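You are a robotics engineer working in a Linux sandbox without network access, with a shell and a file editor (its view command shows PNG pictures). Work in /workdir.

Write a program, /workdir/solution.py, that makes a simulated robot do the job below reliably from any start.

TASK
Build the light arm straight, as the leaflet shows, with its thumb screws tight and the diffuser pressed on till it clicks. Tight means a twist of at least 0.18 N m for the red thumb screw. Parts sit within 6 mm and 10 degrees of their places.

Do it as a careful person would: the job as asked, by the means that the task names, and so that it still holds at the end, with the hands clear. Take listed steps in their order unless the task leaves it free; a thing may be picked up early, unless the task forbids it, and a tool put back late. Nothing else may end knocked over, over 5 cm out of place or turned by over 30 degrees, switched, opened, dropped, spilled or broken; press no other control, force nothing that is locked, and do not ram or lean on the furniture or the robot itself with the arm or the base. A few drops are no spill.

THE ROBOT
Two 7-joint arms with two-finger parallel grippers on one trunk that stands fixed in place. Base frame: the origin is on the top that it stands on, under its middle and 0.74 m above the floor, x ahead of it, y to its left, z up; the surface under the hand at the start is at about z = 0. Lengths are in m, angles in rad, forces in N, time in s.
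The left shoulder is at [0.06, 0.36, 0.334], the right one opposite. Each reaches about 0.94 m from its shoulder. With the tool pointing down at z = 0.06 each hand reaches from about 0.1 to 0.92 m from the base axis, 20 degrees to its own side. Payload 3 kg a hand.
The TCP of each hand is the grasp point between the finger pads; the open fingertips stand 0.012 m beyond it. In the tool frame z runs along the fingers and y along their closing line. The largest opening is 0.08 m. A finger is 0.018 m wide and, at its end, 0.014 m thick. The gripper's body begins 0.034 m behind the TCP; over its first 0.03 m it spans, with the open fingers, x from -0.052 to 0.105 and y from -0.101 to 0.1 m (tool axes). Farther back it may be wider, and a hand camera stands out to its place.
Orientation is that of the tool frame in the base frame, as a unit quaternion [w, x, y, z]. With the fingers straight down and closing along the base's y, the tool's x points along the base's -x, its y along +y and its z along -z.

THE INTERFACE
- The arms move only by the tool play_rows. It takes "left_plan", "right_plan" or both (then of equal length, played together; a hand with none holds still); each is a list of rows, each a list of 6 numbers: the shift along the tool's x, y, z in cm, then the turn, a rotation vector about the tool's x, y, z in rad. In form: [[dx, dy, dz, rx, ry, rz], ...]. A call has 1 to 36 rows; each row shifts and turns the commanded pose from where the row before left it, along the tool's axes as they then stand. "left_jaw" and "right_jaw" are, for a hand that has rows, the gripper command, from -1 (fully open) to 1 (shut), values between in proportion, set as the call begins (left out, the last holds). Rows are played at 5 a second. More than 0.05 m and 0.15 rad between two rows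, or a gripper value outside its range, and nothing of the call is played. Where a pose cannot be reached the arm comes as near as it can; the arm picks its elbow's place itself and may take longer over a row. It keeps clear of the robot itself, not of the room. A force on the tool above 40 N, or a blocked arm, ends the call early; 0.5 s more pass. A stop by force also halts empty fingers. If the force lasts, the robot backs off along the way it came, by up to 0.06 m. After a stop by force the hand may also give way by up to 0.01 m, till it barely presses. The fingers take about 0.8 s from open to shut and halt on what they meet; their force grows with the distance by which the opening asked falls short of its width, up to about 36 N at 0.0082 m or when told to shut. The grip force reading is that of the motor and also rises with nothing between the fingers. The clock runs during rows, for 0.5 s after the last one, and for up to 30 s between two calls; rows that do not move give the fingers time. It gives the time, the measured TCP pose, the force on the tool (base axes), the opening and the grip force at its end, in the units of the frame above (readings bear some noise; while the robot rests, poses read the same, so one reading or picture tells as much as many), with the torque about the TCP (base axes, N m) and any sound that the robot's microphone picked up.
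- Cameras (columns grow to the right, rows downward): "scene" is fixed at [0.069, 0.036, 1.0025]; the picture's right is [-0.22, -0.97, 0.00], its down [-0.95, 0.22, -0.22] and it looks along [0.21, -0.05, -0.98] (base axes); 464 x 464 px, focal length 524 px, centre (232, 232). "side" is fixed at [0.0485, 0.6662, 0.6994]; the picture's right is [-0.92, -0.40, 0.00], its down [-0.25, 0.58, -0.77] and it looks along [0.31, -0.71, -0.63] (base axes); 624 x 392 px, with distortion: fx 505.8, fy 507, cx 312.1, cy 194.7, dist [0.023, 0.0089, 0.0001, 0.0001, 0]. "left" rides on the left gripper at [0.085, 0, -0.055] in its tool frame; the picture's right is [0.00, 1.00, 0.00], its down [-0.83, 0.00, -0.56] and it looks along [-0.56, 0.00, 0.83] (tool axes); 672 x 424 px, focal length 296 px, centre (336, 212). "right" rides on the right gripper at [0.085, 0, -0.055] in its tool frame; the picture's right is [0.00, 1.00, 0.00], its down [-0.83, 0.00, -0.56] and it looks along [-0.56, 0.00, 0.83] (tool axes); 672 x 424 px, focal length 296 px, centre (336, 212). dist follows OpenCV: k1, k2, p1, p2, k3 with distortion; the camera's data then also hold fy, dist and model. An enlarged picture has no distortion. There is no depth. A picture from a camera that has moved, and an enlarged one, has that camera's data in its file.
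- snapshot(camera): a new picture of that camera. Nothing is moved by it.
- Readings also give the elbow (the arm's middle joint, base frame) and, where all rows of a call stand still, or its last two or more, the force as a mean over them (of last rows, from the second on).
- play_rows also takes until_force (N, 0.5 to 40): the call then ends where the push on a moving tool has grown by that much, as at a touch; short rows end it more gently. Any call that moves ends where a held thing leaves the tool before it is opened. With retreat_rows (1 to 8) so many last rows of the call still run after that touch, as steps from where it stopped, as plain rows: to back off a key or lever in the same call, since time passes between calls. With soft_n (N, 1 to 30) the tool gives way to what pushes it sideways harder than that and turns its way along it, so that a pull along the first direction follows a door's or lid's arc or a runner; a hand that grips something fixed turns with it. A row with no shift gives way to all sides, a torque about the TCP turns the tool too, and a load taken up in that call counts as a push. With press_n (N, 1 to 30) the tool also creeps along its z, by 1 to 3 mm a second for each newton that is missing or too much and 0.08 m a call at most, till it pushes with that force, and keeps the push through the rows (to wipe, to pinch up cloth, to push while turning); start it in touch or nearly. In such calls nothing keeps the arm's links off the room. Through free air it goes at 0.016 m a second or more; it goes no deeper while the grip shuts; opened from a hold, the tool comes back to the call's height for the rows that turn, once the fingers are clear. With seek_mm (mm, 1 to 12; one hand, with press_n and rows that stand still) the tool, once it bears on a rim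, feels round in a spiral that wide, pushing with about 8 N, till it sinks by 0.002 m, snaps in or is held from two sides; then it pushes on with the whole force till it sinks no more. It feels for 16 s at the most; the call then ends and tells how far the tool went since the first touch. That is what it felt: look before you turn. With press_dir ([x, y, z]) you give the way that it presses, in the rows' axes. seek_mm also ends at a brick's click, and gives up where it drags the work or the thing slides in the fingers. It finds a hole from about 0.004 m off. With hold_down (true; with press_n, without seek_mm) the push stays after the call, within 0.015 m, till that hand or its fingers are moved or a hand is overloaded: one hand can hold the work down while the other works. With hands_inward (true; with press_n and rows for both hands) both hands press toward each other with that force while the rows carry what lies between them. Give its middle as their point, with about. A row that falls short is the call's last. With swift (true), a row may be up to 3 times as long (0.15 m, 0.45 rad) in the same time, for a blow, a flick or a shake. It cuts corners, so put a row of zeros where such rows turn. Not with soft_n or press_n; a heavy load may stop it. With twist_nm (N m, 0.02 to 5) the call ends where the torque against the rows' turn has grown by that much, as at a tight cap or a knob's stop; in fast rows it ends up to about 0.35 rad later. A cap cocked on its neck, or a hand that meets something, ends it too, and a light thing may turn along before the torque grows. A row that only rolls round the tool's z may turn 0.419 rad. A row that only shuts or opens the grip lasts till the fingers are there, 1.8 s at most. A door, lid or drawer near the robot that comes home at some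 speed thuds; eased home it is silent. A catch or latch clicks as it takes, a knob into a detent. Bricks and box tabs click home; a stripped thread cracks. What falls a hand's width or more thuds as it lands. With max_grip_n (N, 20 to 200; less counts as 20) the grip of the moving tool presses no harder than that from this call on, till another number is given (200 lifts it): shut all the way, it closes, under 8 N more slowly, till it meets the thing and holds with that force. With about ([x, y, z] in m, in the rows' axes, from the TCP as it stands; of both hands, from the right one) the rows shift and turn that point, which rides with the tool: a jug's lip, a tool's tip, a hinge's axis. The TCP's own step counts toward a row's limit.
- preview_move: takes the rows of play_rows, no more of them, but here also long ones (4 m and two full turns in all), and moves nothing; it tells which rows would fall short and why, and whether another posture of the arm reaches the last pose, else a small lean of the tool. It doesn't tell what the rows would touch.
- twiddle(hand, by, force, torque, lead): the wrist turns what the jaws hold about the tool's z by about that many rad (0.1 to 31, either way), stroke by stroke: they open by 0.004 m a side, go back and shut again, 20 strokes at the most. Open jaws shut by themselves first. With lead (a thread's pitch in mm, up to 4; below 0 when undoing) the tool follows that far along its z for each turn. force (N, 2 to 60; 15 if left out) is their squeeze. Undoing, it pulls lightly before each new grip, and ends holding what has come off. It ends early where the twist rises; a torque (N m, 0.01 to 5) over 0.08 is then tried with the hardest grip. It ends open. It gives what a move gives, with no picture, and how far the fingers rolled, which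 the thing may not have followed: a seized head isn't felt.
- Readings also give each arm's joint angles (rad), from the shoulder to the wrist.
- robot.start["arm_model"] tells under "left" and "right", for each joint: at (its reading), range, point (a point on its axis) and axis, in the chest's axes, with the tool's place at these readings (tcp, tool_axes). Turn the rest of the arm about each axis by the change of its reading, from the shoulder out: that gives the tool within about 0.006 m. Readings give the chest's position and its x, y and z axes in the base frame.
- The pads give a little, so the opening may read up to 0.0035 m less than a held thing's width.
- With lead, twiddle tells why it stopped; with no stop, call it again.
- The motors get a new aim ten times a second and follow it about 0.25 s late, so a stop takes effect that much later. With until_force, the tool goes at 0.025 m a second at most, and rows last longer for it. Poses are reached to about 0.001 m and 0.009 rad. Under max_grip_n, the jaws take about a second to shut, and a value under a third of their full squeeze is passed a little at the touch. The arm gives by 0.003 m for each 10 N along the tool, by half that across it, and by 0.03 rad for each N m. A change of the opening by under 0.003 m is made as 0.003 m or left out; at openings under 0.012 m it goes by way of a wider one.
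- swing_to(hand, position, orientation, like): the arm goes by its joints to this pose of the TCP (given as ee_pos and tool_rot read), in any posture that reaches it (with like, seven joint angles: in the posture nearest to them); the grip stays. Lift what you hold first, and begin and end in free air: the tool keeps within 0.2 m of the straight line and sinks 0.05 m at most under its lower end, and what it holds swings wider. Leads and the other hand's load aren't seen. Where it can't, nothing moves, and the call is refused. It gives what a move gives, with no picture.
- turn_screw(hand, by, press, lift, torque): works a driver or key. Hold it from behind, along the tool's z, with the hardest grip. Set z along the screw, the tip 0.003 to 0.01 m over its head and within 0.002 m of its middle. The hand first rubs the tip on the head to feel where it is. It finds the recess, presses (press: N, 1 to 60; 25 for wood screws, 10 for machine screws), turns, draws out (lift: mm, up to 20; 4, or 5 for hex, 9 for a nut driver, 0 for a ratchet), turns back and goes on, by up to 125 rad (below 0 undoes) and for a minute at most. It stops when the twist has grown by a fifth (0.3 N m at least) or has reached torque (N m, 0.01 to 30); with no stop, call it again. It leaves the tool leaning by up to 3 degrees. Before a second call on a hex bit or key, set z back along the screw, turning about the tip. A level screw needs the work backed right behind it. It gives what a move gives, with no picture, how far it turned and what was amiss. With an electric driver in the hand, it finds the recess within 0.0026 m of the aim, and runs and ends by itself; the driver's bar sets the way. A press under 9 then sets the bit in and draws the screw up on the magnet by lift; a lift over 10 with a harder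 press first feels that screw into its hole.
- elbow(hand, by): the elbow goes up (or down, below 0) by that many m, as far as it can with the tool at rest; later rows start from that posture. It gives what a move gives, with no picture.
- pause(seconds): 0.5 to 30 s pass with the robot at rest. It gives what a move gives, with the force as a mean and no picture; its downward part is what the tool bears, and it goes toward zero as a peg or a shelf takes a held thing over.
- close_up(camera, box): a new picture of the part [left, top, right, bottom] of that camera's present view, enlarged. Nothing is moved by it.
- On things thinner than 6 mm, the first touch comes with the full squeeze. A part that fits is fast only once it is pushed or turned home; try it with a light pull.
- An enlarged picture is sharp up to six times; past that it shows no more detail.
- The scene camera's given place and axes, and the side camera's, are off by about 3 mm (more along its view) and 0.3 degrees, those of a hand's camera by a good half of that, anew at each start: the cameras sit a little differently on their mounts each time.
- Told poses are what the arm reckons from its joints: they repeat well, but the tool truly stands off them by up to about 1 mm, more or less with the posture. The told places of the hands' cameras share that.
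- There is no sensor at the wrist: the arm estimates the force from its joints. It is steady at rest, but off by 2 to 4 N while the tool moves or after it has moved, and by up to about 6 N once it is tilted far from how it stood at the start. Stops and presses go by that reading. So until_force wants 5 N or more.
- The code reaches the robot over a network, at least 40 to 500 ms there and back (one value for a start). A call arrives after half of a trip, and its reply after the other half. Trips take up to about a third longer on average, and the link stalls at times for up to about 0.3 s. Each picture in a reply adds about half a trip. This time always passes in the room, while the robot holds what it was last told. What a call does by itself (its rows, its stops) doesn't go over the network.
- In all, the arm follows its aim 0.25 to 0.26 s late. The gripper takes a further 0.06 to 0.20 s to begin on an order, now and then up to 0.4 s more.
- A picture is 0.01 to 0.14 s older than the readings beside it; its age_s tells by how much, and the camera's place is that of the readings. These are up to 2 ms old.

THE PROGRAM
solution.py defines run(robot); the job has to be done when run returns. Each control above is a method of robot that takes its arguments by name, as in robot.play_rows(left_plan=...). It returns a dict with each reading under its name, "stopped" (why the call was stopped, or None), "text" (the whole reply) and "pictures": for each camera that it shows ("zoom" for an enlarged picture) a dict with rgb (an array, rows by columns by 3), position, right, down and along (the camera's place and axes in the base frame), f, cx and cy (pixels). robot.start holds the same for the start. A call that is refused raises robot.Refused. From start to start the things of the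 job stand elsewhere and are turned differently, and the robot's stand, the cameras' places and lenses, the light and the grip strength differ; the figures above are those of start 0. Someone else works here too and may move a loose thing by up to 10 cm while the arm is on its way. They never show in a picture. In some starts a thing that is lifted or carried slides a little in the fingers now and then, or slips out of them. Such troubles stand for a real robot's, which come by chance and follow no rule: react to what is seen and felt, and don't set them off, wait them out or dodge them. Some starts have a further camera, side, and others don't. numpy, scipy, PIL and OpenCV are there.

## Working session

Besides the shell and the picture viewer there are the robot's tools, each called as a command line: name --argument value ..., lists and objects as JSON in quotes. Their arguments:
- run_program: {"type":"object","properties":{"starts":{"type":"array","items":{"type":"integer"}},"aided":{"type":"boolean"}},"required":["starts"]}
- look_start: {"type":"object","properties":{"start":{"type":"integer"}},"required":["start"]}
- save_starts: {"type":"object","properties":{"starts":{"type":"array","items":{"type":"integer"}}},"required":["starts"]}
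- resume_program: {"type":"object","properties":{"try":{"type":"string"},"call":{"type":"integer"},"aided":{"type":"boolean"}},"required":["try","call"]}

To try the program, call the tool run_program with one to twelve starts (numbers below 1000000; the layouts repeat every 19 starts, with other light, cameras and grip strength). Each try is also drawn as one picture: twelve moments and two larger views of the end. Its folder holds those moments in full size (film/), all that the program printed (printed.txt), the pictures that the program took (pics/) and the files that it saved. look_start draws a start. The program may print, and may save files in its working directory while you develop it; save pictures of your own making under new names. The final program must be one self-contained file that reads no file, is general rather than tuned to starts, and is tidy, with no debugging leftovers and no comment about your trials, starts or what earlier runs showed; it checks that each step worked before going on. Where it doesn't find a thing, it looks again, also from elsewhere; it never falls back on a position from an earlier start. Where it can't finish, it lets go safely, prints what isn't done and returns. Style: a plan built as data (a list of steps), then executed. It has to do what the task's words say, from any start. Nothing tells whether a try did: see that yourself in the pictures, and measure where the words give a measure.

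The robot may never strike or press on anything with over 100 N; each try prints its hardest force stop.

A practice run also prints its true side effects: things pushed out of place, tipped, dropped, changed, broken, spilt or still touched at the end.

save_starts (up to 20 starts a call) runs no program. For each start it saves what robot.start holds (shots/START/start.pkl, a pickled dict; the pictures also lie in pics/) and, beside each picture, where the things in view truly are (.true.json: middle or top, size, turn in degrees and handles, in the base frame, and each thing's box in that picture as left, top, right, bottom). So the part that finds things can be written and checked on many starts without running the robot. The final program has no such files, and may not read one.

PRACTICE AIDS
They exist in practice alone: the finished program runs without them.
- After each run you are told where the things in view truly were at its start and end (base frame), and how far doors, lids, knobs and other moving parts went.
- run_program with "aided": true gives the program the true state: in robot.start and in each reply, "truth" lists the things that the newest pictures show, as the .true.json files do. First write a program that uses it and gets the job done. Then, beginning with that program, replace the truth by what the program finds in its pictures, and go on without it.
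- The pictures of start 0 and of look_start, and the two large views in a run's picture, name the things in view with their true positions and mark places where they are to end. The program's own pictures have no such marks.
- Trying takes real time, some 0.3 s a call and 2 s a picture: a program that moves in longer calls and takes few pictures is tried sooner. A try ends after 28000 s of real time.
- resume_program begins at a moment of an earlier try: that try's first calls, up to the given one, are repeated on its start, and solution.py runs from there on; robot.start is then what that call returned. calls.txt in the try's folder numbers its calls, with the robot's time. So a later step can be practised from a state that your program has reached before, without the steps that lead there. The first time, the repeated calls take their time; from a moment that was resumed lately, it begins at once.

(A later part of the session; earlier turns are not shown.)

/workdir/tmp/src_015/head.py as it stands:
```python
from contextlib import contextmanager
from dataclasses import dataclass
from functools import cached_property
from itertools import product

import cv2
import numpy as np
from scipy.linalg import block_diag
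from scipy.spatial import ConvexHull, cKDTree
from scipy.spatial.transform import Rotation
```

```bash
cd /workdir && cat mk.sh && cat fk.sh && cat tmp/ed1.py && wc -l src/*.py && for f in head kin shapes vision world arms eyes grasps job; do awk -v f=$f '{ if (length($0)>120) print f":"FNR": "$0 }' src/$f.py; done
```

```text
#!/bin/bash
# usage: mk.sh extra-files...
cd /workdir; cat src/head.py src/kin.py src/shapes.py src/vision.py src/world.py src/arms.py src/eyes.py src/grasps.py src/job.py $(for f in "$@"; do echo src/$f.py; done) > solution.py; python3 -c "import ast;ast.parse(open('solution.py').read())" && wc -l solution.py
#!/bin/bash
# usage: fk.sh layouts...
cd /workdir; printf "%s\n" "$@" | OMP_NUM_THREADS=1 xargs -P2 -I{} sh -c 'python3 fake.py {} > tmp/fk{}.out 2>&1'
for l in "$@"; do echo "== $l: $(grep -c ^Done tmp/fk$l.out) done; $(grep ^layout tmp/fk$l.out); aside $(grep -c ^ASIDE tmp/fk$l/log.txt) meet $(grep -c ^MEETING tmp/fk$l/log.txt)"; grep -v "^Done\|^layout\|^   [a-z]" tmp/fk$l.out | cut -c1-170 | uniq -c | head -${H:-8}; done
import re
def sub(f,a,b,n=1):
    p=f'/workdir/src/{f}.py'; s=open(p).read(); assert s.count(a)>=1,(f,a); assert n==0 or s.count(a)==n,(f,a,s.count(a)); open(p,'w').write(s.replace(a,b))
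   283 src/arms.py
    80 src/base.py
    87 src/debug.py
    16 src/e1.py
    28 src/e10.py
    18 src/e11.py
    16 src/e12.py
    22 src/e13.py
    33 src/e2.py
    18 src/e3.py
    38 src/e4.py
     9 src/e5.py
    41 src/e6.py
    27 src/e7.py
    49 src/e8.py
    23 src/e9.py
   232 src/eyes.py
   285 src/grasps.py
    19 src/head.py
   440 src/job.py
   143 src/kin.py
   258 src/shapes.py
    15 src/sw.py
   286 src/vision.py
   144 src/world.py
  2610 total
shapes:199:         covers += [block((-11, 11), (s * (y - 2), s * (y + 2)), (-8, 13)), block((-10, 10), (s * (y + 7.5), s * (y + 16)), (-14, -6))]
vision:202:     """The best of the fits from several guesses. The round things are also tried with their lobes or free prongs turned."""
vision:211:     grid = np.stack(np.meshgrid(np.arange(-0.1, 0.9, cell), np.arange(-0.6, 0.6, cell), [0], indexing="ij"), -1)[:, :, 0]
world:93:         return any(thing.distance(P).min() < 2 * MM for thing in [self.holder] + self.built) and bool(self.altitude(P) > 4 * MM)
world:115:         free = [best_fit(view, kind, [T], *terms) for T in [T for total, _, T in guesses if total > 0.6 * most] + list(known)]
arms:112:         gaps = [box_distance(C, (-0.25, -0.08, 0), (0.03, 0.08, 1.4)), box_distance(C, (0, -0.035, 0), (0.08, 0.035, 0.104)),
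arms:116:             gaps += [C[..., 2] - CLUTTER_TOP + 0.012, self.world.leaflet.distance(C), far - C[..., 0], C[..., 1] - right,
arms:164:         """Whether a swing from posture a to b stays clear. Near the ends of the whole way it may come as close as they do."""
arms:168:         astray = np.linalg.norm(P - P[0] - np.clip((P - P[0]) @ along, 0, np.linalg.norm(P[-1] - P[0]))[:, None] * along, axis=1)
arms:171:         needed = np.min([np.minimum(0.025, room - 0.003 + 0.04 * np.linalg.norm(Q - q, axis=1)) for q, room in ends], axis=0)
arms:173:         return all((self.clearance(hand, Q[k::4], other) > needed[k::4]).all() for k in (2, 0, 1, 3)[:len(Q)] if k < len(Q))
arms:199:         """Has the robot swing the arm to posture q, which has the tool at T. False if it refuses even in short stretches."""
arms:202:             reply = self.call("swing_to", hand=hand, position=T[:3, 3].tolist(), orientation=[w, x, y, z], like=q.tolist())
arms:230:             if self.swing(hand, *first) or self.swing(hand, self.parked[hand], PARKED[hand]) and self.swing(hand, *first):
arms:253:         """Comes to T anew till the tool reads T. The arm passes over small steps, so each try starts a little way off."""
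eyes:89:             foot = find_plate(view, (0.06, 0.42), plate[0, 3] + np.array([0.15, 0.3]), np.radians(np.arange(-12, 13, 2)))
eyes:107:                 T, share = fit(view, GRIP, T, self.hiders(hand, grip), reach, (0.02, 0.02, 0.5 * MM), (0.002, 0.002, 0.1))
eyes:213:         terms = self.arms.solids(hand), 4 * MM, (4 * MM, MM, 4 * MM), (0.02, 0.2, 0.3 if spindle else 0.02), axes[:3, :3]
eyes:216:             T, share = max((T, share + 0.1), best_fit(view, thing.kind, slides(thing.T, tool), *terms), key=lambda pair: pair[1])
grasps:57:     """Where a thing can be pinched: middle (mm), closing line, width (mm), how far past the TCP the middle lies (mm), cost."""
grasps:99:     return min(hand_distance(moved(tool, height * way_up(tool)), opening, thing.points) for height in np.arange(0, 25, 4) * MM)
grasps:140:                 return [Visit(hand, tool, grasp.width + spare, cost + 0.5 * found[1] + self.arms.whim(), grasp) for hand in hands
grasps:185:         return [replace(visit, cost=visit.cost + (1.5 * MM / spare) ** 2) for visit in self.visits(HANDS, tool, grasp, thing)
grasps:233:                     options += [(visit.cost - gain, visit, length * way) for visit in self.visits(HANDS, tool, shut, thing)
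grasps:240:         downs = [unit(a + b)] if a @ b > -0.875 else [side * unit(np.cross(grasp.tool[:3, 1], a - b)) for side in (1, -1)]
grasps:259:         free = np.minimum(cKDTree(others[:, :2]).query(P[:, :2])[0], cKDTree(line[:, :2]).query(P[:, :2])[0] - 0.025) - radius
grasps:261:         merit = np.minimum(free, 0.04) - 0.07 * np.linalg.norm(P - [0.29, 0, 0], axis=1) - 0.3 * np.maximum(0.25 - P[:, 0], 0)
job:74:             if not within(gap(tool, visit.tool), 8 * MM, 0.13) or min(self.planner.room(tool, visit.opening, [thing])) < 0.5 * MM:
job:78:             self.grip(hand, thing, Grasp(inv(thing.T) @ carried(before @ visit.grasp.tool, thing, before), visit.grasp.width))
job:94:             need(self.eyes.refit(hand, thing, tilt=(0.05, 0.05, 0.1)), f"the {thing.kind.name} is no longer where it was")
job:106:             tool = visit.tool @ inv(self.arms.tool(hand)) @ inv(carried(np.eye(4), thing, before)) @ self.arms.tool(hand)
job:167:         """Looks round, moves what is in the way of these poses of a part and of the hand, and returns the part to use."""
job:173:         part = min(parts, key=lambda thing: thing.distance(line).min() + 0.1 * self.arms.whim() - bool(self.holder_of(thing)))
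job:255:             need(self.measure(SLIDER, part, 4 * MM, (0.004, 0.004, 0.1)), f"the {kind.name} does not lie before the joint")
job:266:         need(self.measure(SLIDER, part) and self.measure(SLIDER, base) and within(self.misfit(base, part), 2 * MM, 0.02),
job:328:             need(self.eyes.refit(hand, screw, 5 * MM, (0.03, 0.03, 0.3)), f"the {kind.name} is not in the joint", Undone)
job:374:             need(self.eyes.refit(hand, diffuser, 3 * MM, (0.05, 0.05, 0.03)), f"the {kind.name} is not on the lamp", Undone)
```

```bash
cd /workdir && cat src/head.py src/job.py
```

```text
"""Builds the light arm: grip, long blue arm, short gold arm and lamp in a straight line, three thumb screws, diffuser.

Every thing is a model made of convex pieces. The scene camera finds the things by colour, and the hands' cameras
measure them by fitting the models' outlines to enlarged pictures. A planner chooses the hand, the grasp and, where
a part lies the wrong way up, a hand-over. PLAN, at the end, lists the steps; each one checks its own result and is
tried anew, from a fresh look, when it fails.
"""
from contextlib import contextmanager
from copy import copy
from dataclasses import dataclass, replace
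from functools import cached_property
from itertools import product

import cv2
import numpy as np
from scipy.linalg import block_diag
from scipy.spatial import ConvexHull, cKDTree
from scipy.spatial.transform import Rotation



# ---------------------------------------------------------------- handling
def need(condition, complaint, kind=Trouble):
    if not condition:
        raise kind(complaint)


class Handler:
    """Picks things up, passes them on and puts them down."""

    def __init__(self, robot):
        self.world = World()
        self.arms = Arms(robot, self.world)
        self.eyes = Eyes(robot, self.arms, self.world)
        self.planner = Planner(self.arms, self.world)

    def holder_of(self, thing):
        return next((hand for hand in HANDS if self.arms.held[hand] is thing), None)

    def present_grasp(self, hand):
        return Grasp(inv(self.arms.hold[hand]), self.arms.opening(hand) + 0.5 * MM)

    @contextmanager
    def over(self, hand, tool, roll=0.0):
        """Brings the hand above a pose, and lifts it again whatever happens there."""
        self.arms.use(hand)
        need(self.arms.go(hand, [above(tool), tool], roll), f"the {hand} arm finds no way there")
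        try:
            yield
        finally:
            self.arms.lift(hand)

    def approach(self, hand, tool, slack=0.7 * MM):
        """Moves carefully to a pose where nothing should be in the way."""
        need(not self.arms.line(hand, tool, until_force=10), f"the {hand} hand met something")
        self.arms.settle(hand, tool, slack=slack)

    def lower(self, hand, tool, force):
        """Moves down to a pose or to a touch, and tells how far above the pose the tool ended."""
        self.arms.line(hand, tool, step=0.004, until_force=force)
        return self.arms.tool(hand)[2, 3] - tool[2, 3]

    def grip(self, hand, thing, grasp):
        arms, opening = self.arms, self.arms.opening(hand)
        arms.jaws(hand, 0, max_grip_n=20 if thing.kind is DIFFUSER else 200)
        if not -4 * MM < arms.opening(hand) - grasp.width < 2 * MM:
            arms.jaws(hand, opening)
            raise Trouble(f"the {hand} hand did not get hold of the {thing.kind.name}")
        thing.T = arms.tool(hand) @ inv(grasp.tool)
        arms.take(hand, thing)

    def release(self, hand, opening):
        self.arms.take(hand, None)
        self.arms.jaws(hand, opening)

    def pick(self, thing, goal):
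        """Picks a thing up, unless a last look or a neighbour in the way calls for a new plan."""
        near = [other for other in self.world.loose if thing.distance(other.points).min() < 0.04]
        if not all(other.inspected for other in near):
            self.eyes.inspect(thing)
        visit = self.planner.picking(thing, goal)
        if visit is None:
            others = [other for other in near if other is not thing]
            if others and goal:
                return self.set_aside(min(others, key=lambda other: thing.distance(other.points).min()))
            return self.drag(thing)
        hand, before = visit.hand, thing.T
        with self.over(hand, visit.tool):
            self.arms.jaws(hand, visit.opening)
            need(self.eyes.refit(hand, thing, tilt=(0.05, 0.05, 0.1)) or self.eyes.recognise(hand, thing),
                 f"the {thing.kind.name} is no longer where it was")
            tool = self.planner.off_ground(carried(visit.tool, thing, before), visit.opening, 3 * MM)
            if not within(gap(tool, visit.tool), 8 * MM, 0.13) or min(self.planner.room(tool, visit.opening, [thing])) < 0.5 * MM:
                return
            self.arms.line(hand, above(tool))
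            self.approach(hand, tool)
            self.grip(hand, thing, Grasp(inv(thing.T) @ carried(before @ visit.grasp.tool, thing, before), visit.grasp.width))
            thing.inspected = False
            self.arms.lift(hand)
            if not self.eyes.see_held(hand):
                self.lower(hand, tool, 6)
                self.release(hand, max(visit.opening, self.arms.opening(hand) + NARROW))
                raise Trouble(f"the {thing.kind.name} sat badly in the {hand} hand")

    def drag(self, thing):
        """Draws a thing that no hand can grip into the open."""
        found = self.planner.dragging(thing)
        need(found, f"no hand can get at the {thing.kind.name}")
        (visit, shift), before = found, thing.middle
        hand = visit.hand
        with self.over(hand, visit.tool):
            self.arms.jaws(hand, 0)
            need(self.eyes.refit(hand, thing, tilt=(0.05, 0.05, 0.1)), f"the {thing.kind.name} is no longer where it was")
            tool = moved(visit.tool, thing.middle - before)
            self.approach(hand, moved(tool, 2 * MM * UP))
            self.arms.shift(hand, shift, step=0.004, press_n=7, press_dir=(-tool[2, :3]).tolist())
            thing.T, thing.inspected = moved(thing.T, shift), False

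    def put(self, visit):
        hand = visit.hand
        thing = self.arms.held[hand]
        with self.over(hand, visit.tool):
            before = thing.T
            seen = self.eyes.see_held(hand)
            tool = visit.tool @ inv(self.arms.tool(hand)) @ inv(carried(np.eye(4), thing, before)) @ self.arms.tool(hand)
            self.arms.line(hand, above(tool))
            short = self.lower(hand, moved(tool, -0.7 * MM * UP), 8)
            need(short < 5 * MM or not seen, f"something lies where the {thing.kind.name} should go")
            self.release(hand, visit.opening if seen else max(visit.opening, 0.04))

    def put_aside(self, hand):
        visit = self.planner.setting_aside(hand, self.arms.held[hand], self.present_grasp(hand))
        need(visit, f"there is no free place for the {self.arms.held[hand].kind.name}")
        self.put(visit)

    def set_aside(self, thing):
        for _ in range(4):
            self.pick(thing, None)
            if hand := self.holder_of(thing):
                return self.put_aside(hand)
        raise Trouble(f"the {thing.kind.name} can't be made out")

    def hand_over(self, giver, goal):
        arms, taker, thing = self.arms, OTHER[giver], self.arms.held[giver]
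        other = self.planner.taking_over(giver, thing, self.present_grasp(giver), goal)
        arms.use(giver)
        meetings = self.planner.meeting(giver, self.present_grasp(giver), other)
        if not any(arms.go(giver, [give]) for give in meetings[:3]):
            return self.put_aside(giver)
        need(self.eyes.see_held(giver), f"the {thing.kind.name} sits badly in the {giver} hand")
        other = self.planner.taking_over(giver, thing, self.present_grasp(giver), goal, offered=True)
        need(other, f"the {thing.kind.name} has slid in the {giver} hand")
        tool = thing.T @ other.tool
        arms.jaws(taker, other.width + WIDE)
        need(arms.go(taker, [tool @ STEP_BACK, tool]), f"the {taker} hand can't come to the {giver} one")
        leaving, way_out = taker, tool @ STEP_BACK
        try:
            for distance in (0.02, 0):
                before = thing.T
                need(self.eyes.see_offered(taker, thing), f"the {taker} hand does not see the {thing.kind.name}")
                tool = carried(tool, thing, before)
                self.approach(taker, tool @ pose([0, 0, -distance]))
            self.grip(taker, thing, Grasp(inv(thing.T) @ tool, other.width))
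            leaving, way_out = giver, arms.aim[giver] @ STEP_BACK
            self.release(giver, arms.opening(giver) + WIDE)
        finally:
            arms.line(leaving, way_out, step=0.012)
            arms.park(leaving)
        need(self.eyes.see_held(taker), f"the {thing.kind.name} sits badly in the {taker} hand")

    def fetch(self, thing, goal):
        """Gets a thing into a hand that can bring it to its goal, and tells how that hand does so."""
        for _ in range(10):
            hand = self.holder_of(thing)
            if hand is None:
                self.pick(thing, goal)
            elif visit := self.planner.placing([hand], thing, self.present_grasp(hand), goal, drop=2.5 * MM):
                return visit
            elif self.planner.taking_over(hand, thing, self.present_grasp(hand), goal):
                self.hand_over(hand, goal)
            else:
                self.put_aside(hand)
        raise Trouble(f"no grip is found that brings the {thing.kind.name} to its place")

    def make_way(self, kind, poses, tools, opening):
        """Looks round, moves what is in the way of these poses of a part and of the hand, and returns the part to use."""
        world = self.world
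        self.eyes.survey()
        line = apply(world.board.T, np.linspace([0, 0, 0], [0.22, 0, 0], 23))
        parts = [thing for thing in world.loose if thing.kind is kind]
        need(parts, f"no {kind.name} is to be found")
        part = min(parts, key=lambda thing: thing.distance(line).min() + 0.1 * self.arms.whim() - bool(self.holder_of(thing)))
        blockers = [thing for thing in world.loose if thing is not part and not self.holder_of(thing) and (
            any(Thing(kind, T).distance(thing.points).min() < 10 * MM for T in poses)
            or any(hand_distance(tool, opening, thing.points) < 2.5 * MM for tool in tools))]
        for hand in HANDS:
            held = self.arms.held[hand]
            if held and (blockers or held is not part or self.arms.failures > 2 or not self.eyes.see_held(hand)):
                self.put_aside(hand)
        for thing in blockers:
            self.set_aside(thing)
        return part


# ---------------------------------------------------------------- the job
RUN_UP = 25 * MM
SLIDE_HEIGHT = 20.5 * MM
SCREW_ENTRY = 12 * MM
SHANK = 17 * MM
TORQUE, PITCH = 0.27, 0.8
DIFFUSER_SEAT = 14 * MM
CLICK_FORCES = (32, 38)
KNOB_GRASP = Grasp(tool_down([0, 0, 0.5 * MM], 0), 25.4 * MM)
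SLIDER = "left"


def flat(T):
    """A pose laid flat on the board."""
    return pose([*T[:2, 3], BOARD_TOP]) @ turn(z=yaw_of(T))


class Builder(Handler):
    """The steps of the job. Each one checks its own result."""

    def links(self):
        return [thing for thing in self.world.built if thing.kind not in (SCREW, DIFFUSER)]

    def seat(self, base, kind):
        """The pose of a part that is joined to this one and keeps the light arm straight."""
        joint = flat(base.hole(base.kind.fork))[:3, 3]
        return frame(joint, UP, apply(self.world.board.T, [0.25, 0, 0]) - joint) @ pose([-kind.plug, 0, 0])

    def measure(self, hand, link, *terms):
        """Measures a part that lies flat on the board. False if it is not there."""
        link.T = flat(link.T)
        self.arms.note_hold(link)
        return self.eyes.refit(hand, link, *terms)

    def misfit(self, base, part):
        """How far a part's hinge hole and its heading are from where they should be."""
        seat = Thing(part.kind, self.seat(base, part.kind))
        return gap(flat(seat.hole(part.kind.plug)), flat(part.hole(part.kind.plug)))

    def steer(self, base, part, lead):
        """Slides the held part on the board till it lies in line, this far out of its seat."""
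        arms, seat = self.arms, self.seat(base, part.kind)
        there = seat @ pose([lead, 0, 0]) @ inv(flat(part.T)) @ arms.tool(SLIDER)
        tool = flat(there @ turn(y=np.pi)) @ tool_down([0, 0, SLIDE_HEIGHT], 0)
        if not arms.line(SLIDER, tool, step=0.003, until_force=15):
            arms.settle(SLIDER, tool, seat[:3, 0], 0.35 * MM)

    def get_ready(self):
        arms = self.arms
        for hand in HANDS:
            arms.shift(hand, max(0, PARKED[hand][2, 3] - arms.tool(hand)[2, 3]) * UP)
        for hand in HANDS:
            self.eyes.calibrate(hand)
        self.eyes.measure_grip(self.eyes.find_board())

    def slide_in(self, kind):
        """Lays an arm or the lamp before the open joint, and slides its prongs in."""
        arms, base = self.arms, self.links()[-1]
        grasp = Grasp(tool_down([0, 0, SLIDE_HEIGHT], 0), (46 if kind is LAMP else 15.4) * MM)
        lane = [self.seat(base, kind) @ pose([x, 0, 0]) for x in (0, RUN_UP)]
        part = self.make_way(kind, lane, [T @ grasp.tool for T in lane], grasp.width + WIDE)
        if not self.holder_of(part):
            self.eyes.inspect(part)
        x, y, z = apply(inv(lane[0]), part.T[:3, 3])
        if not (-3 * MM < x < RUN_UP + 5 * MM and np.hypot(y, z) < 8 * MM and gap(part.T, lane[0])[1] < 0.2):
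            self.put(self.fetch(part, Goal(lane[1:], MOST_LEAN)))
        with self.over(SLIDER, flat(part.T) @ grasp.tool):
            opening = grasp.width + (NARROW if kind is LAMP else WIDE)
            arms.jaws(SLIDER, opening)
            need(self.measure(SLIDER, part, 4 * MM, (0.004, 0.004, 0.1)), f"the {kind.name} does not lie before the joint")
            need(self.measure(SLIDER, base), f"the {base.kind.name} is not in its place")
            tool = flat(part.T) @ grasp.tool
            arms.line(SLIDER, above(tool))
            self.approach(SLIDER, tool, 0.4 * MM)
            self.grip(SLIDER, part, grasp)
            try:
                self.join(base, part)
            finally:
                self.release(SLIDER, opening)
        part.inspected = False
        need(self.measure(SLIDER, part) and self.measure(SLIDER, base) and within(self.misfit(base, part), 2 * MM, 0.02),
             f"the {kind.name} does not sit right in its joint")
        self.world.mount(part)

    def join(self, base, part):
        need(self.measure(SLIDER, part, 2 * MM), f"the {part.kind.name} sits badly in the hand")
        self.measure(SLIDER, base, 1 * MM, (0.002, 0.002, 0.005))
        lead = apply(inv(self.seat(base, part.kind)), part.T[:3, 3])[0]
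        self.steer(base, part, lead)
        for _ in range(4):
            self.steer(base, part, 0)
            self.measure(SLIDER, part, 2 * MM)
            if within(self.misfit(base, part), 0.6 * MM, 0.01):
                return
        if not within(self.misfit(base, part), 3 * MM, 0.2):
            self.steer(base, part, RUN_UP)
            raise Trouble(f"the {part.kind.name} does not slide into its joint")

    def standing(self, depth):
        """The pose of a screw whose tip is this deep in the last joint."""
        part = self.links()[-1]
        return pose(part.hole(part.kind.plug)[:3, 3] + (SCREW_LENGTH - depth) * UP)

    def check_joint(self, hand):
        base, part = self.links()[-2:]
        need(self.measure(hand, part) and within(self.misfit(base, part), 5 * MM, 0.03),
             f"the {part.kind.name} has shifted in its joint", Undone)

    def insert(self, kind):
        """Stands a thumb screw in the last joint."""
        arms, poses = self.arms, spun(self.standing(SCREW_ENTRY))
        screw = self.make_way(kind, [], [T @ KNOB_GRASP.tool for T in poses], KNOB_GRASP.width + WIDE)
        visit = self.fetch(screw, Goal(poses, 0.26))
        hand = visit.hand

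        def tool_for(depth):
            return frame(self.standing(depth)[:3, 3], UP, screw.T[:3, 0]) @ inv(arms.hold[hand])

        with self.over(hand, visit.tool):
            self.check_joint(hand)
            for aside in (0, 1.2 * MM, -1.2 * MM):
                for height in (15 * MM, 4 * MM):
                    need(self.eyes.see_held(hand), f"the {kind.name} sits badly in the {hand} hand")
                    self.approach(hand, tool_for(-height))
                self.measure(hand, self.links()[-1], 1.5 * MM)
                arms.settle(hand, tool_for(-4 * MM) @ pose([aside, 0, 0]), slack=0.35 * MM)
                if self.lower(hand, moved(arms.aim[hand], -(SCREW_ENTRY + 5 * MM) * UP), 7) < 4.5 * MM:
                    self.release(hand, visit.opening)
                    return self.world.mount(screw)
                arms.line(hand, tool_for(-15 * MM))
            raise Undone(f"the {kind.name} does not go into the joint")

    def tighten(self, kind):
        """Turns the screw in the last joint till it is tight."""
        arms, screw, part = self.arms, self.world.built[-1], self.links()[-1]
        goal = Goal(spun(self.standing(SCREW_ENTRY)), lean=0.1, roll=0.65)
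        visit = self.planner.placing(HANDS, screw, KNOB_GRASP, goal)
        need(visit, f"no hand can get at the {kind.name}")
        hand, reply = visit.hand, {}
        with self.over(hand, visit.tool, goal.roll):
            arms.jaws(hand, KNOB_GRASP.width + WIDE, max_grip_n=200)
            need(self.measure(hand, part), f"the {part.kind.name} is not in its place")
            need(self.eyes.refit(hand, screw, 5 * MM, (0.03, 0.03, 0.3)), f"the {kind.name} is not in the joint", Undone)
            top = [*self.standing(0)[:2, 3], screw.T[2, 3] + KNOB_GRASP.tool[2, 3]]
            self.approach(hand, pose(top, visit.tool[:3, :3]))
            for _ in range(4):
                reply = arms.call("twiddle", hand=hand, by=20, torque=TORQUE, lead=PITCH)
                arms.aim[hand] = arms.tool(hand)
                if reply["stopped"]:
                    break
        need("torque" in (reply["stopped"] or ""), f"the {kind.name} does not get tight")
        screw.T = self.standing(SHANK)
        need(self.measure(hand, part) and self.eyes.refit(hand, screw, 5 * MM, (0.01, 0.01, 0.3))
             and screw.T[2, 3] - self.standing(SHANK)[2, 3] < 2.5 * MM, f"the {kind.name} is not down on the joint")
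        screw.T = frame(self.standing(SHANK)[:3, 3], UP, screw.T[:3, 0])
        self.world.weld()

    def cap(self, kind):
        """Sets the diffuser on the lamp."""
        arms, lamp = self.arms, self.links()[-1]
        poses = spun(lamp.T @ pose(DIFFUSER_SEAT * UP))
        diffuser = self.make_way(kind, poses[:1], [poses[0] @ tool_down([0, 0, 14 * MM], 0)], 48 * MM + WIDE)
        visit = self.fetch(diffuser, Goal(poses, 0.6))
        hand = visit.hand

        def tool_for(height):
            return frame(lamp.T[:3, 3] + (DIFFUSER_SEAT + height) * UP, UP, diffuser.T[:3, 0]) @ inv(arms.hold[hand])

        with self.over(hand, visit.tool):
            need(self.measure(hand, lamp), f"the {lamp.kind.name} is not in its place")
            need(self.eyes.see_held(hand), f"the {kind.name} sits badly in the {hand} hand")
            for aside in (0, 1.5 * MM, -1.5 * MM):
                self.approach(hand, tool_for(10 * MM) @ pose([aside, 0, 0]), 0.45 * MM)
                if self.lower(hand, moved(arms.aim[hand], -13 * MM * UP), 8) < 6.5 * MM:
                    self.release(hand, visit.opening)
                    return self.world.mount(diffuser)
                arms.line(hand, tool_for(15 * MM))
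            raise Trouble(f"the {kind.name} does not go over the lamp's rim")

    def press(self, kind):
        """Presses the diffuser on till it clicks."""
        arms, diffuser, lamp = self.arms, self.world.built[-1], self.links()[-1]
        fingertips = Grasp(tool_down([0, 0, 28 * MM], 0), 0)
        visit = self.planner.placing(HANDS, diffuser, fingertips, Goal(spun(lamp.T @ pose(DIFFUSER_SEAT * UP)), 0.1))
        need(visit, f"no hand can get at the {kind.name}")
        hand = visit.hand
        with self.over(hand, visit.tool):
            arms.jaws(hand, 0)
            need(self.eyes.refit(hand, diffuser, 3 * MM, (0.05, 0.05, 0.03)), f"the {kind.name} is not on the lamp", Undone)
            tool, before = pose(apply(diffuser.T, fingertips.tool[:3, 3]), visit.tool[:3, :3]), diffuser.T
            for force in CLICK_FORCES:
                self.approach(hand, moved(tool, 8 * MM * UP))
                self.lower(hand, moved(tool, -17 * MM * UP), force)
                if clicked := "snap" in arms.heard or "click" in arms.heard:
                    break
        seated = self.eyes.refit(hand, diffuser, 3 * MM, (0.05, 0.05, 0.03)) and diffuser.T[2, 2] > 0.998
        sunk = seated and before[2, 3] - diffuser.T[2, 3] > 0.8 * MM
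        need(clicked or sunk, f"the {kind.name} does not click on", Undone)

    def recover(self):
        """Makes ready for another try."""
        for thing in self.world.loose:
            thing.inspected = False

    def withdraw(self):
        """Puts down what is still held and takes the hands clear."""
        for hand in HANDS:
            if self.arms.held[hand]:
                self.put_aside(hand)
        for hand in HANDS:
            self.arms.park(hand)


PLAN = [
    ("find the board and the hand grip", Builder.get_ready),
    ("slide the long blue arm into the grip", Builder.slide_in, BLUE),
    ("stand the first thumb screw in its joint", Builder.insert, SCREW),
    ("tighten the first thumb screw", Builder.tighten, SCREW),
    ("slide the short gold arm into the blue one", Builder.slide_in, GOLD),
    ("stand the second thumb screw in its joint", Builder.insert, SCREW),
    ("tighten the second thumb screw", Builder.tighten, SCREW),
    ("slide the lamp into the gold arm", Builder.slide_in, LAMP),
    ("stand the third thumb screw in its joint", Builder.insert, SCREW),
    ("tighten the third thumb screw", Builder.tighten, SCREW),
    ("set the diffuser on the lamp", Builder.cap, DIFFUSER),
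    ("press the diffuser on till it clicks", Builder.press, DIFFUSER),
]
MOST_TRIES = 12


def run(robot):
    builder, done, tries = Builder(robot), 0, [0] * len(PLAN)
    while done < len(PLAN) and tries[done] < MOST_TRIES:
        words, action, *arguments = PLAN[done]
        builder.arms.failures = tries[done]
        try:
            action(builder, *arguments)
            print("Done:", words)
            done += 1
            builder.arms.start_afresh()
        except (Trouble, robot.Refused) as trouble:
            print(f"Trying to {words}: {trouble}")
            tries[done] += 1
            if isinstance(trouble, Undone):
                builder.world.unmount()
                done -= 1
            builder.recover()
    for _ in range(3):
        try:
            builder.withdraw()
            break
        except (Trouble, robot.Refused) as trouble:
            print("Trying to take the hands clear:", trouble)
    for words, *_ in PLAN[done:]:
        print("Not done:", words)
```

```bash
cd /workdir && cat src/arms.py
```

```text
# ---------------------------------------------------------------- moving
OTHER = {"left": "right", "right": "left"}
PARKED = {"left": tool_down([0.54, 0.39, 0.35], 0), "right": tool_down([0.54, -0.38, 0.35], 0)}
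HOVER = 0.115
CLUTTER_TOP = 0.06
LEAFLET_TOP = 0.27
EASY_LOW = np.array([-2.7, -1.6, -1.35, 0.25, -2.3, -0.15, -3.5])
EASY_HIGH = np.array([2.7, 1.6, 1.35, 2.92, 2.3, 3.0, 1.93])


class Trouble(Exception):
    """Something did not go as planned."""


class Undone(Trouble):
    """What the step before had put in place is no longer so."""


def way_up(tool):
    """The steepest way that runs along the pads' faces."""
    return unit(UP - tool[:3, 1] * tool[2, 1])


def above(tool):
    return moved(tool, way_up(tool) * max(HOVER - tool[2, 3], 0) / way_up(tool)[2])


def easy(Q, roll):
    """The postures that are clear of the joints' ends, with the elbow up, the wrist not flipped and room to roll."""
    slack = roll * np.eye(7)[6]
    return Q[((Q > EASY_LOW + slack) & (Q < EASY_HIGH - slack)).all(1) & (Q[:, 5] > np.abs(Q[:, 4]) - 1.3)]


def discomfort(Q):
    """What speaks against each posture: joints near their ends, the elbow and wrist far off the arm's plane."""
    slack = np.minimum(Q - JOINT_LOW, JOINT_HIGH - Q)
    return (0.08 / slack).sum(-1) + Q ** 2 @ [0.2, 0, 0.6, 0, 0.25, 0, 0] + 4 * np.maximum(0.25 - Q[..., 5], 0)


class Arms:
    """Moves the arms clear of the room and of each other, and keeps track of them and of what they hold."""

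    def __init__(self, robot, world):
        self.robot, self.world = robot, world
        self.reading, self.heard = dict(robot.start), ""
        self.aim = {hand: self.tool(hand) for hand in HANDS}
        self.held, self.hold, self.gauge = dict.fromkeys(HANDS), dict.fromkeys(HANDS), dict.fromkeys(HANDS)
        self.parked = {hand: min(postures(hand, PARKED[hand]), key=discomfort) for hand in HANDS}
        self.dice, self.failures = np.random.default_rng(0), 0
        self.start_afresh()

    def start_afresh(self):
        """Forgets the postures that were refused and the poses that were not reached."""
        self.refused, self.unreached = {hand: [] for hand in HANDS}, {hand: [] for hand in HANDS}

    def whim(self):
        """A random cost, so that a step that has failed is tried in another way."""
        return 0.5 * min(self.failures, 6) * self.dice.random()

    def tool(self, hand):
        w, x, y, z = self.reading[hand + "_tool_rot"]
        return pose(self.reading[hand + "_ee_pos"], Rotation.from_quat([x, y, z, w]).as_matrix())

    def joints(self, hand):
        return np.array(self.reading[hand + "_joint angles"])

    def opening(self, hand):
        return self.reading[hand + "_gripper_width"]

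    def solids(self, camera):
        """What this camera can see of the arms, as (piece, pose) pairs: of its own hand, only the fingers."""
        return [pair for hand in HANDS for pair in link_solids(hand, self.joints(hand))
                + hand_solids(self.tool(hand), self.opening(hand))[:4 if hand == camera else None]]

    def call(self, control, **arguments):
        reply = getattr(self.robot, control)(**arguments)
        self.reading.update(reply)
        self.heard = " ".join(line for line in reply["text"].splitlines() if line.startswith("heard"))
        for hand in HANDS:
            if thing := self.held[hand]:
                thing.T = self.tool(hand) @ self.hold[hand]
                if self.opening(hand) < MM or f"({hand} hand): the held thing left" in (reply["stopped"] or ""):
                    self.take(hand, None)
                    self.aim = {side: self.tool(side) for side in HANDS}
                    self.world.forget(thing)
                    self.jaws(hand, 0.02)
                    raise Trouble(f"the {thing.kind.name} slipped out of the {hand} hand")
        return reply

    def take(self, hand, thing):
        """Notes that the hand holds this thing where it now is, or nothing."""
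        self.held[hand], self.gauge[hand] = thing, self.opening(hand)
        self.hold[hand] = inv(self.tool(hand)) @ thing.T if thing else None

    def note_hold(self, thing):
        for hand in HANDS:
            if self.held[hand] is thing:
                self.take(hand, thing)

    def clearance(self, hand, Q, other, with_hand=True):
        """For each posture, the least distance to the room, to the arm itself and to the other arm."""
        frames = link_frames(hand, Q)
        centres = balls(frames)
        chosen = (BALL_LINK >= 3) & (with_hand | (BALL_LINK < 8))
        C, R = centres[:, chosen], BALL_RADIUS[chosen]
        if with_hand and self.held[hand]:
            load = apply(self.hold[hand], self.held[hand].kind.extremes)
            load = np.einsum("nij,bj->nbi", frames[:, 8, :3, :3], load) + frames[:, None, 8, :3, 3]
            C, R = np.concatenate([C, load], 1), np.concatenate([R, np.zeros(load.shape[1])])
        gaps = [box_distance(C, (-0.25, -0.08, 0), (0.03, 0.08, 1.4)), box_distance(C, (0, -0.035, 0), (0.08, 0.035, 0.104)),
                box_distance(C, (-1, 0.66, 0), (2, 2, 1.0))]
        if self.world.leaflet:
            far, right = self.world.room
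            gaps += [C[..., 2] - CLUTTER_TOP + 0.012, self.world.leaflet.distance(C), far - C[..., 0], C[..., 1] - right,
                     box_distance(C, (far - 0.25, -2, 0.73), (2, 2, 2))]
        else:
            gaps += [box_distance(C, (0.42, -1, 0), (2, 1, LEAFLET_TOP)), C[..., 2] - CLUTTER_TOP, C[..., 1] + 0.54,
                     box_distance(C, (0.44, -2, 0.73), (2, 2, 2))]
        least = (np.min(gaps, axis=0) - R).min(1)
        theirs = balls(link_frames(OTHER[hand], other))[0]
        apart = np.linalg.norm(C[:, :, None] - theirs, axis=-1) - R[:, None] - BALL_RADIUS
        outer, inner = BALL_LINK >= 6, BALL_LINK <= 2
        own = (np.linalg.norm(centres[:, outer, None] - centres[:, None, inner], axis=-1)
               - BALL_RADIUS[outer, None] - BALL_RADIUS[inner] - 0.02)
        across = (np.linalg.norm(centres[:, BALL_LINK == 8, None] - theirs[inner], axis=-1)
                  - BALL_RADIUS[BALL_LINK == 8, None] - BALL_RADIUS[inner] - 0.01)
        return np.min([least, apart.min((1, 2)), own.min((1, 2)), across.min((1, 2))], axis=0)

    def postures(self, hand, poses, other=None, alone=False, roll=0.0):
        """Good postures for a hover pose and for close poses that the tool goes on to, and their cost; or None.

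        The other arm is taken to stand as given, else to be parked (alone), else to stay where it is.
        """
        if other is None:
            other = self.parked[OTHER[hand]] if alone else self.joints(OTHER[hand])
        if alone and any(within(gap(poses[-1], T), 0.015, 0.2) for T in self.unreached[hand][-5:]):
            return None
        options = [easy(postures(hand, T), roll) for T in poses]
        if not all(len(Q) for Q in options):
            return None
        chains = [options[-1]]
        for Q in options[-2::-1]:
            chains.insert(0, Q[cKDTree(Q).query(chains[0])[1]])
        chains = np.stack(chains, 1)
        cost = discomfort(chains).mean(1)
        good = np.abs(np.diff(chains, axis=1)).max((1, 2), initial=0) < 0.9
        for q in self.refused[hand]:
            good &= np.abs(chains - q).max(2).min(1) > 0.2
        order = cost + 0.1 * np.linalg.norm(chains[:, 0] - self.joints(hand), axis=1)
        for _ in range(12):
            if not good.any():
                break
            best = np.where(good, order, np.inf).argmin()
            chain = chains[best]
            if (self.clearance(hand, chain[:1], other)[0] > 0.006
                    and self.clearance(hand, chain, other, with_hand=False).min() > 0.012):
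                return chain, cost[best]
            good &= np.abs(chains[:, -1] - chain[-1]).max(1) > 0.25
        return None

    def passable(self, hand, a, b, ends):
        """Whether a swing from posture a to b stays clear. Near the ends of the whole way it may come as close as they do."""
        Q = np.linspace(a, b, int(np.abs(b - a).max() / 0.04) + 3)
        P = link_frames(hand, Q)[:, 8, :3, 3]
        along = unit(P[-1] - P[0])
        astray = np.linalg.norm(P - P[0] - np.clip((P - P[0]) @ along, 0, np.linalg.norm(P[-1] - P[0]))[:, None] * along, axis=1)
        if astray.max() > 0.15 or P[:, 2].min() < min(P[0, 2], P[-1, 2]) - 0.035:
            return False
        needed = np.min([np.minimum(0.025, room - 0.003 + 0.04 * np.linalg.norm(Q - q, axis=1)) for q, room in ends], axis=0)
        other = self.joints(OTHER[hand])
        return all((self.clearance(hand, Q[k::4], other) > needed[k::4]).all() for k in (2, 0, 1, 3)[:len(Q)] if k < len(Q))

    def path(self, hand, goal, detour):
        """Postures through which the arm can swing to the goal, about a detour off the direct way; or None."""
        start = self.joints(hand)
        ends = [(q, self.clearance(hand, q[None], self.joints(OTHER[hand]))[0]) for q in (start, goal)]
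        if not detour and self.passable(hand, start, goal, ends):
            return [goal]
        branches = [[[start]], [[goal]]]
        for attempt in range(400):
            via = start + (goal - start) * self.dice.uniform(0.2, 0.8)
            via = np.clip(via + self.dice.normal(0, 0.06 + detour + 0.003 * attempt, 7), EASY_LOW, EASY_HIGH)
            via[5] = max(via[5], 0.2, abs(via[4]) - 1.2)
            if self.clearance(hand, via[None], self.joints(OTHER[hand]))[0] < 0.025:
                continue
            links = []
            for ways in branches:
                nearest = sorted(ways, key=lambda way: np.linalg.norm(way[-1] - via) + len(way))[:3]
                links.append(next((way for way in nearest if self.passable(hand, way[-1], via, ends)), None))
                if links[-1]:
                    ways.append(links[-1] + [via])
            if all(links):
                return links[0][1:] + [via] + links[1][::-1]
        return None

    def swing_once(self, hand, q, T, halvings=3):
        """Has the robot swing the arm to posture q, which has the tool at T. False if it refuses even in short stretches."""
        x, y, z, w = Rotation.from_matrix(T[:3, :3]).as_quat().tolist()
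        try:
            reply = self.call("swing_to", hand=hand, position=T[:3, 3].tolist(), orientation=[w, x, y, z], like=q.tolist())
        except self.robot.Refused:
            half = (self.joints(hand) + q) / 2
            return (halvings > 0 and self.swing_once(hand, half, tool_at(hand, half), halvings - 1)
                    and self.swing_once(hand, q, T, halvings - 1))
        self.aim[hand] = self.tool(hand) if reply["stopped"] else T
        if reply["stopped"]:
            raise Trouble(f"the {hand} arm was stopped: {reply['stopped']}")
        return True

    def swing(self, hand, q, T):
        """Takes the arm through free air to posture q, which has the tool at T. False if there is no way."""
        for detour in (0, 0.05, 0.25):
            way = self.path(hand, q, detour)
            if way is None:
                return False
            if all(self.swing_once(hand, via, tool_at(hand, via)) for via in way[:-1]) and self.swing_once(hand, q, T):
                return True
        return False

    def go(self, hand, poses, roll=0.0):
        """Takes the tool to the first pose, in a posture from which it can go on to the others. False if it can't."""
        self.lift(hand)
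        for _ in range(3):
            found = self.postures(hand, poses, roll=roll)
            if found is None:
                break
            first = found[0][0], poses[0]
            if self.swing(hand, *first) or self.swing(hand, self.parked[hand], PARKED[hand]) and self.swing(hand, *first):
                rows = rows_through(poses, 0.03)
                if not rows or "every row is in reach" in self.robot.preview_move(**{hand + "_plan": rows})["text"]:
                    return True
            self.refused[hand].append(found[0][-1])
        self.unreached[hand].append(poses[-1])
        return False

    def line(self, hand, T, step=0.025, via=(), **options):
        """Moves the tool straight to T. True if something stopped it on the way."""
        reply = self.call("play_rows", **{hand + "_plan": rows_through([self.aim[hand], *via, T], step)}, **options)
        short = bool(reply["stopped"]) or gap(self.tool(hand), T)[0] > 0.008
        self.aim[hand] = self.tool(hand) if short else T
        return short

    def lift(self, hand):
        if self.aim[hand][2, 3] < HOVER - 0.008:
            self.line(hand, above(self.aim[hand]), step=0.012)

    def shift(self, hand, by, step=0.025, **options):
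        return self.line(hand, moved(self.aim[hand], by), step, **options)

    def settle(self, hand, T, away=None, slack=0.45 * MM):
        """Comes to T anew till the tool reads T. The arm passes over small steps, so each try starts a little way off."""
        aim, away = T, -T[:3, 2] if away is None else away
        for _ in range(4):
            if within(gap(self.tool(hand), T), slack, 20 * slack):
                return
            if self.line(hand, aim, via=[moved(aim, 2.5 * MM * away)]):
                raise Trouble(f"the {hand} hand met something")
            aim = moved(aim, (T - self.tool(hand))[:3, 3] / 2)

    def jaws(self, hand, opening, **options):
        command = float(np.clip(1 - opening / 0.04, -1, 1))
        return self.call("play_rows", **{hand + "_plan": [[0.0] * 6], hand + "_jaw": command}, **options)

    def park(self, hand):
        if gap(self.tool(hand), PARKED[hand])[0] > 0.01 and not self.go(hand, [PARKED[hand]]):
            raise Trouble(f"the {hand} arm finds no way to its parking place")

    def use(self, hand):
        self.park(OTHER[hand])


def rows_between(A, B, step):
    distance, angle = gap(A, B)
    count = int(np.clip(np.ceil(max(distance / step, angle / 0.1)), 1, 36))
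    swivel = rotvec(A[:3, :3].T @ B[:3, :3]) / count
    stride = A[:3, :3].T @ (B[:3, 3] - A[:3, 3]) / count
    return [[*(100 * rot(-k * swivel) @ stride).tolist(), *swivel.tolist()] for k in range(count)]


def rows_through(poses, step):
    return [row for a, b in zip(poses, poses[1:]) for row in rows_between(a, b, step)]
```

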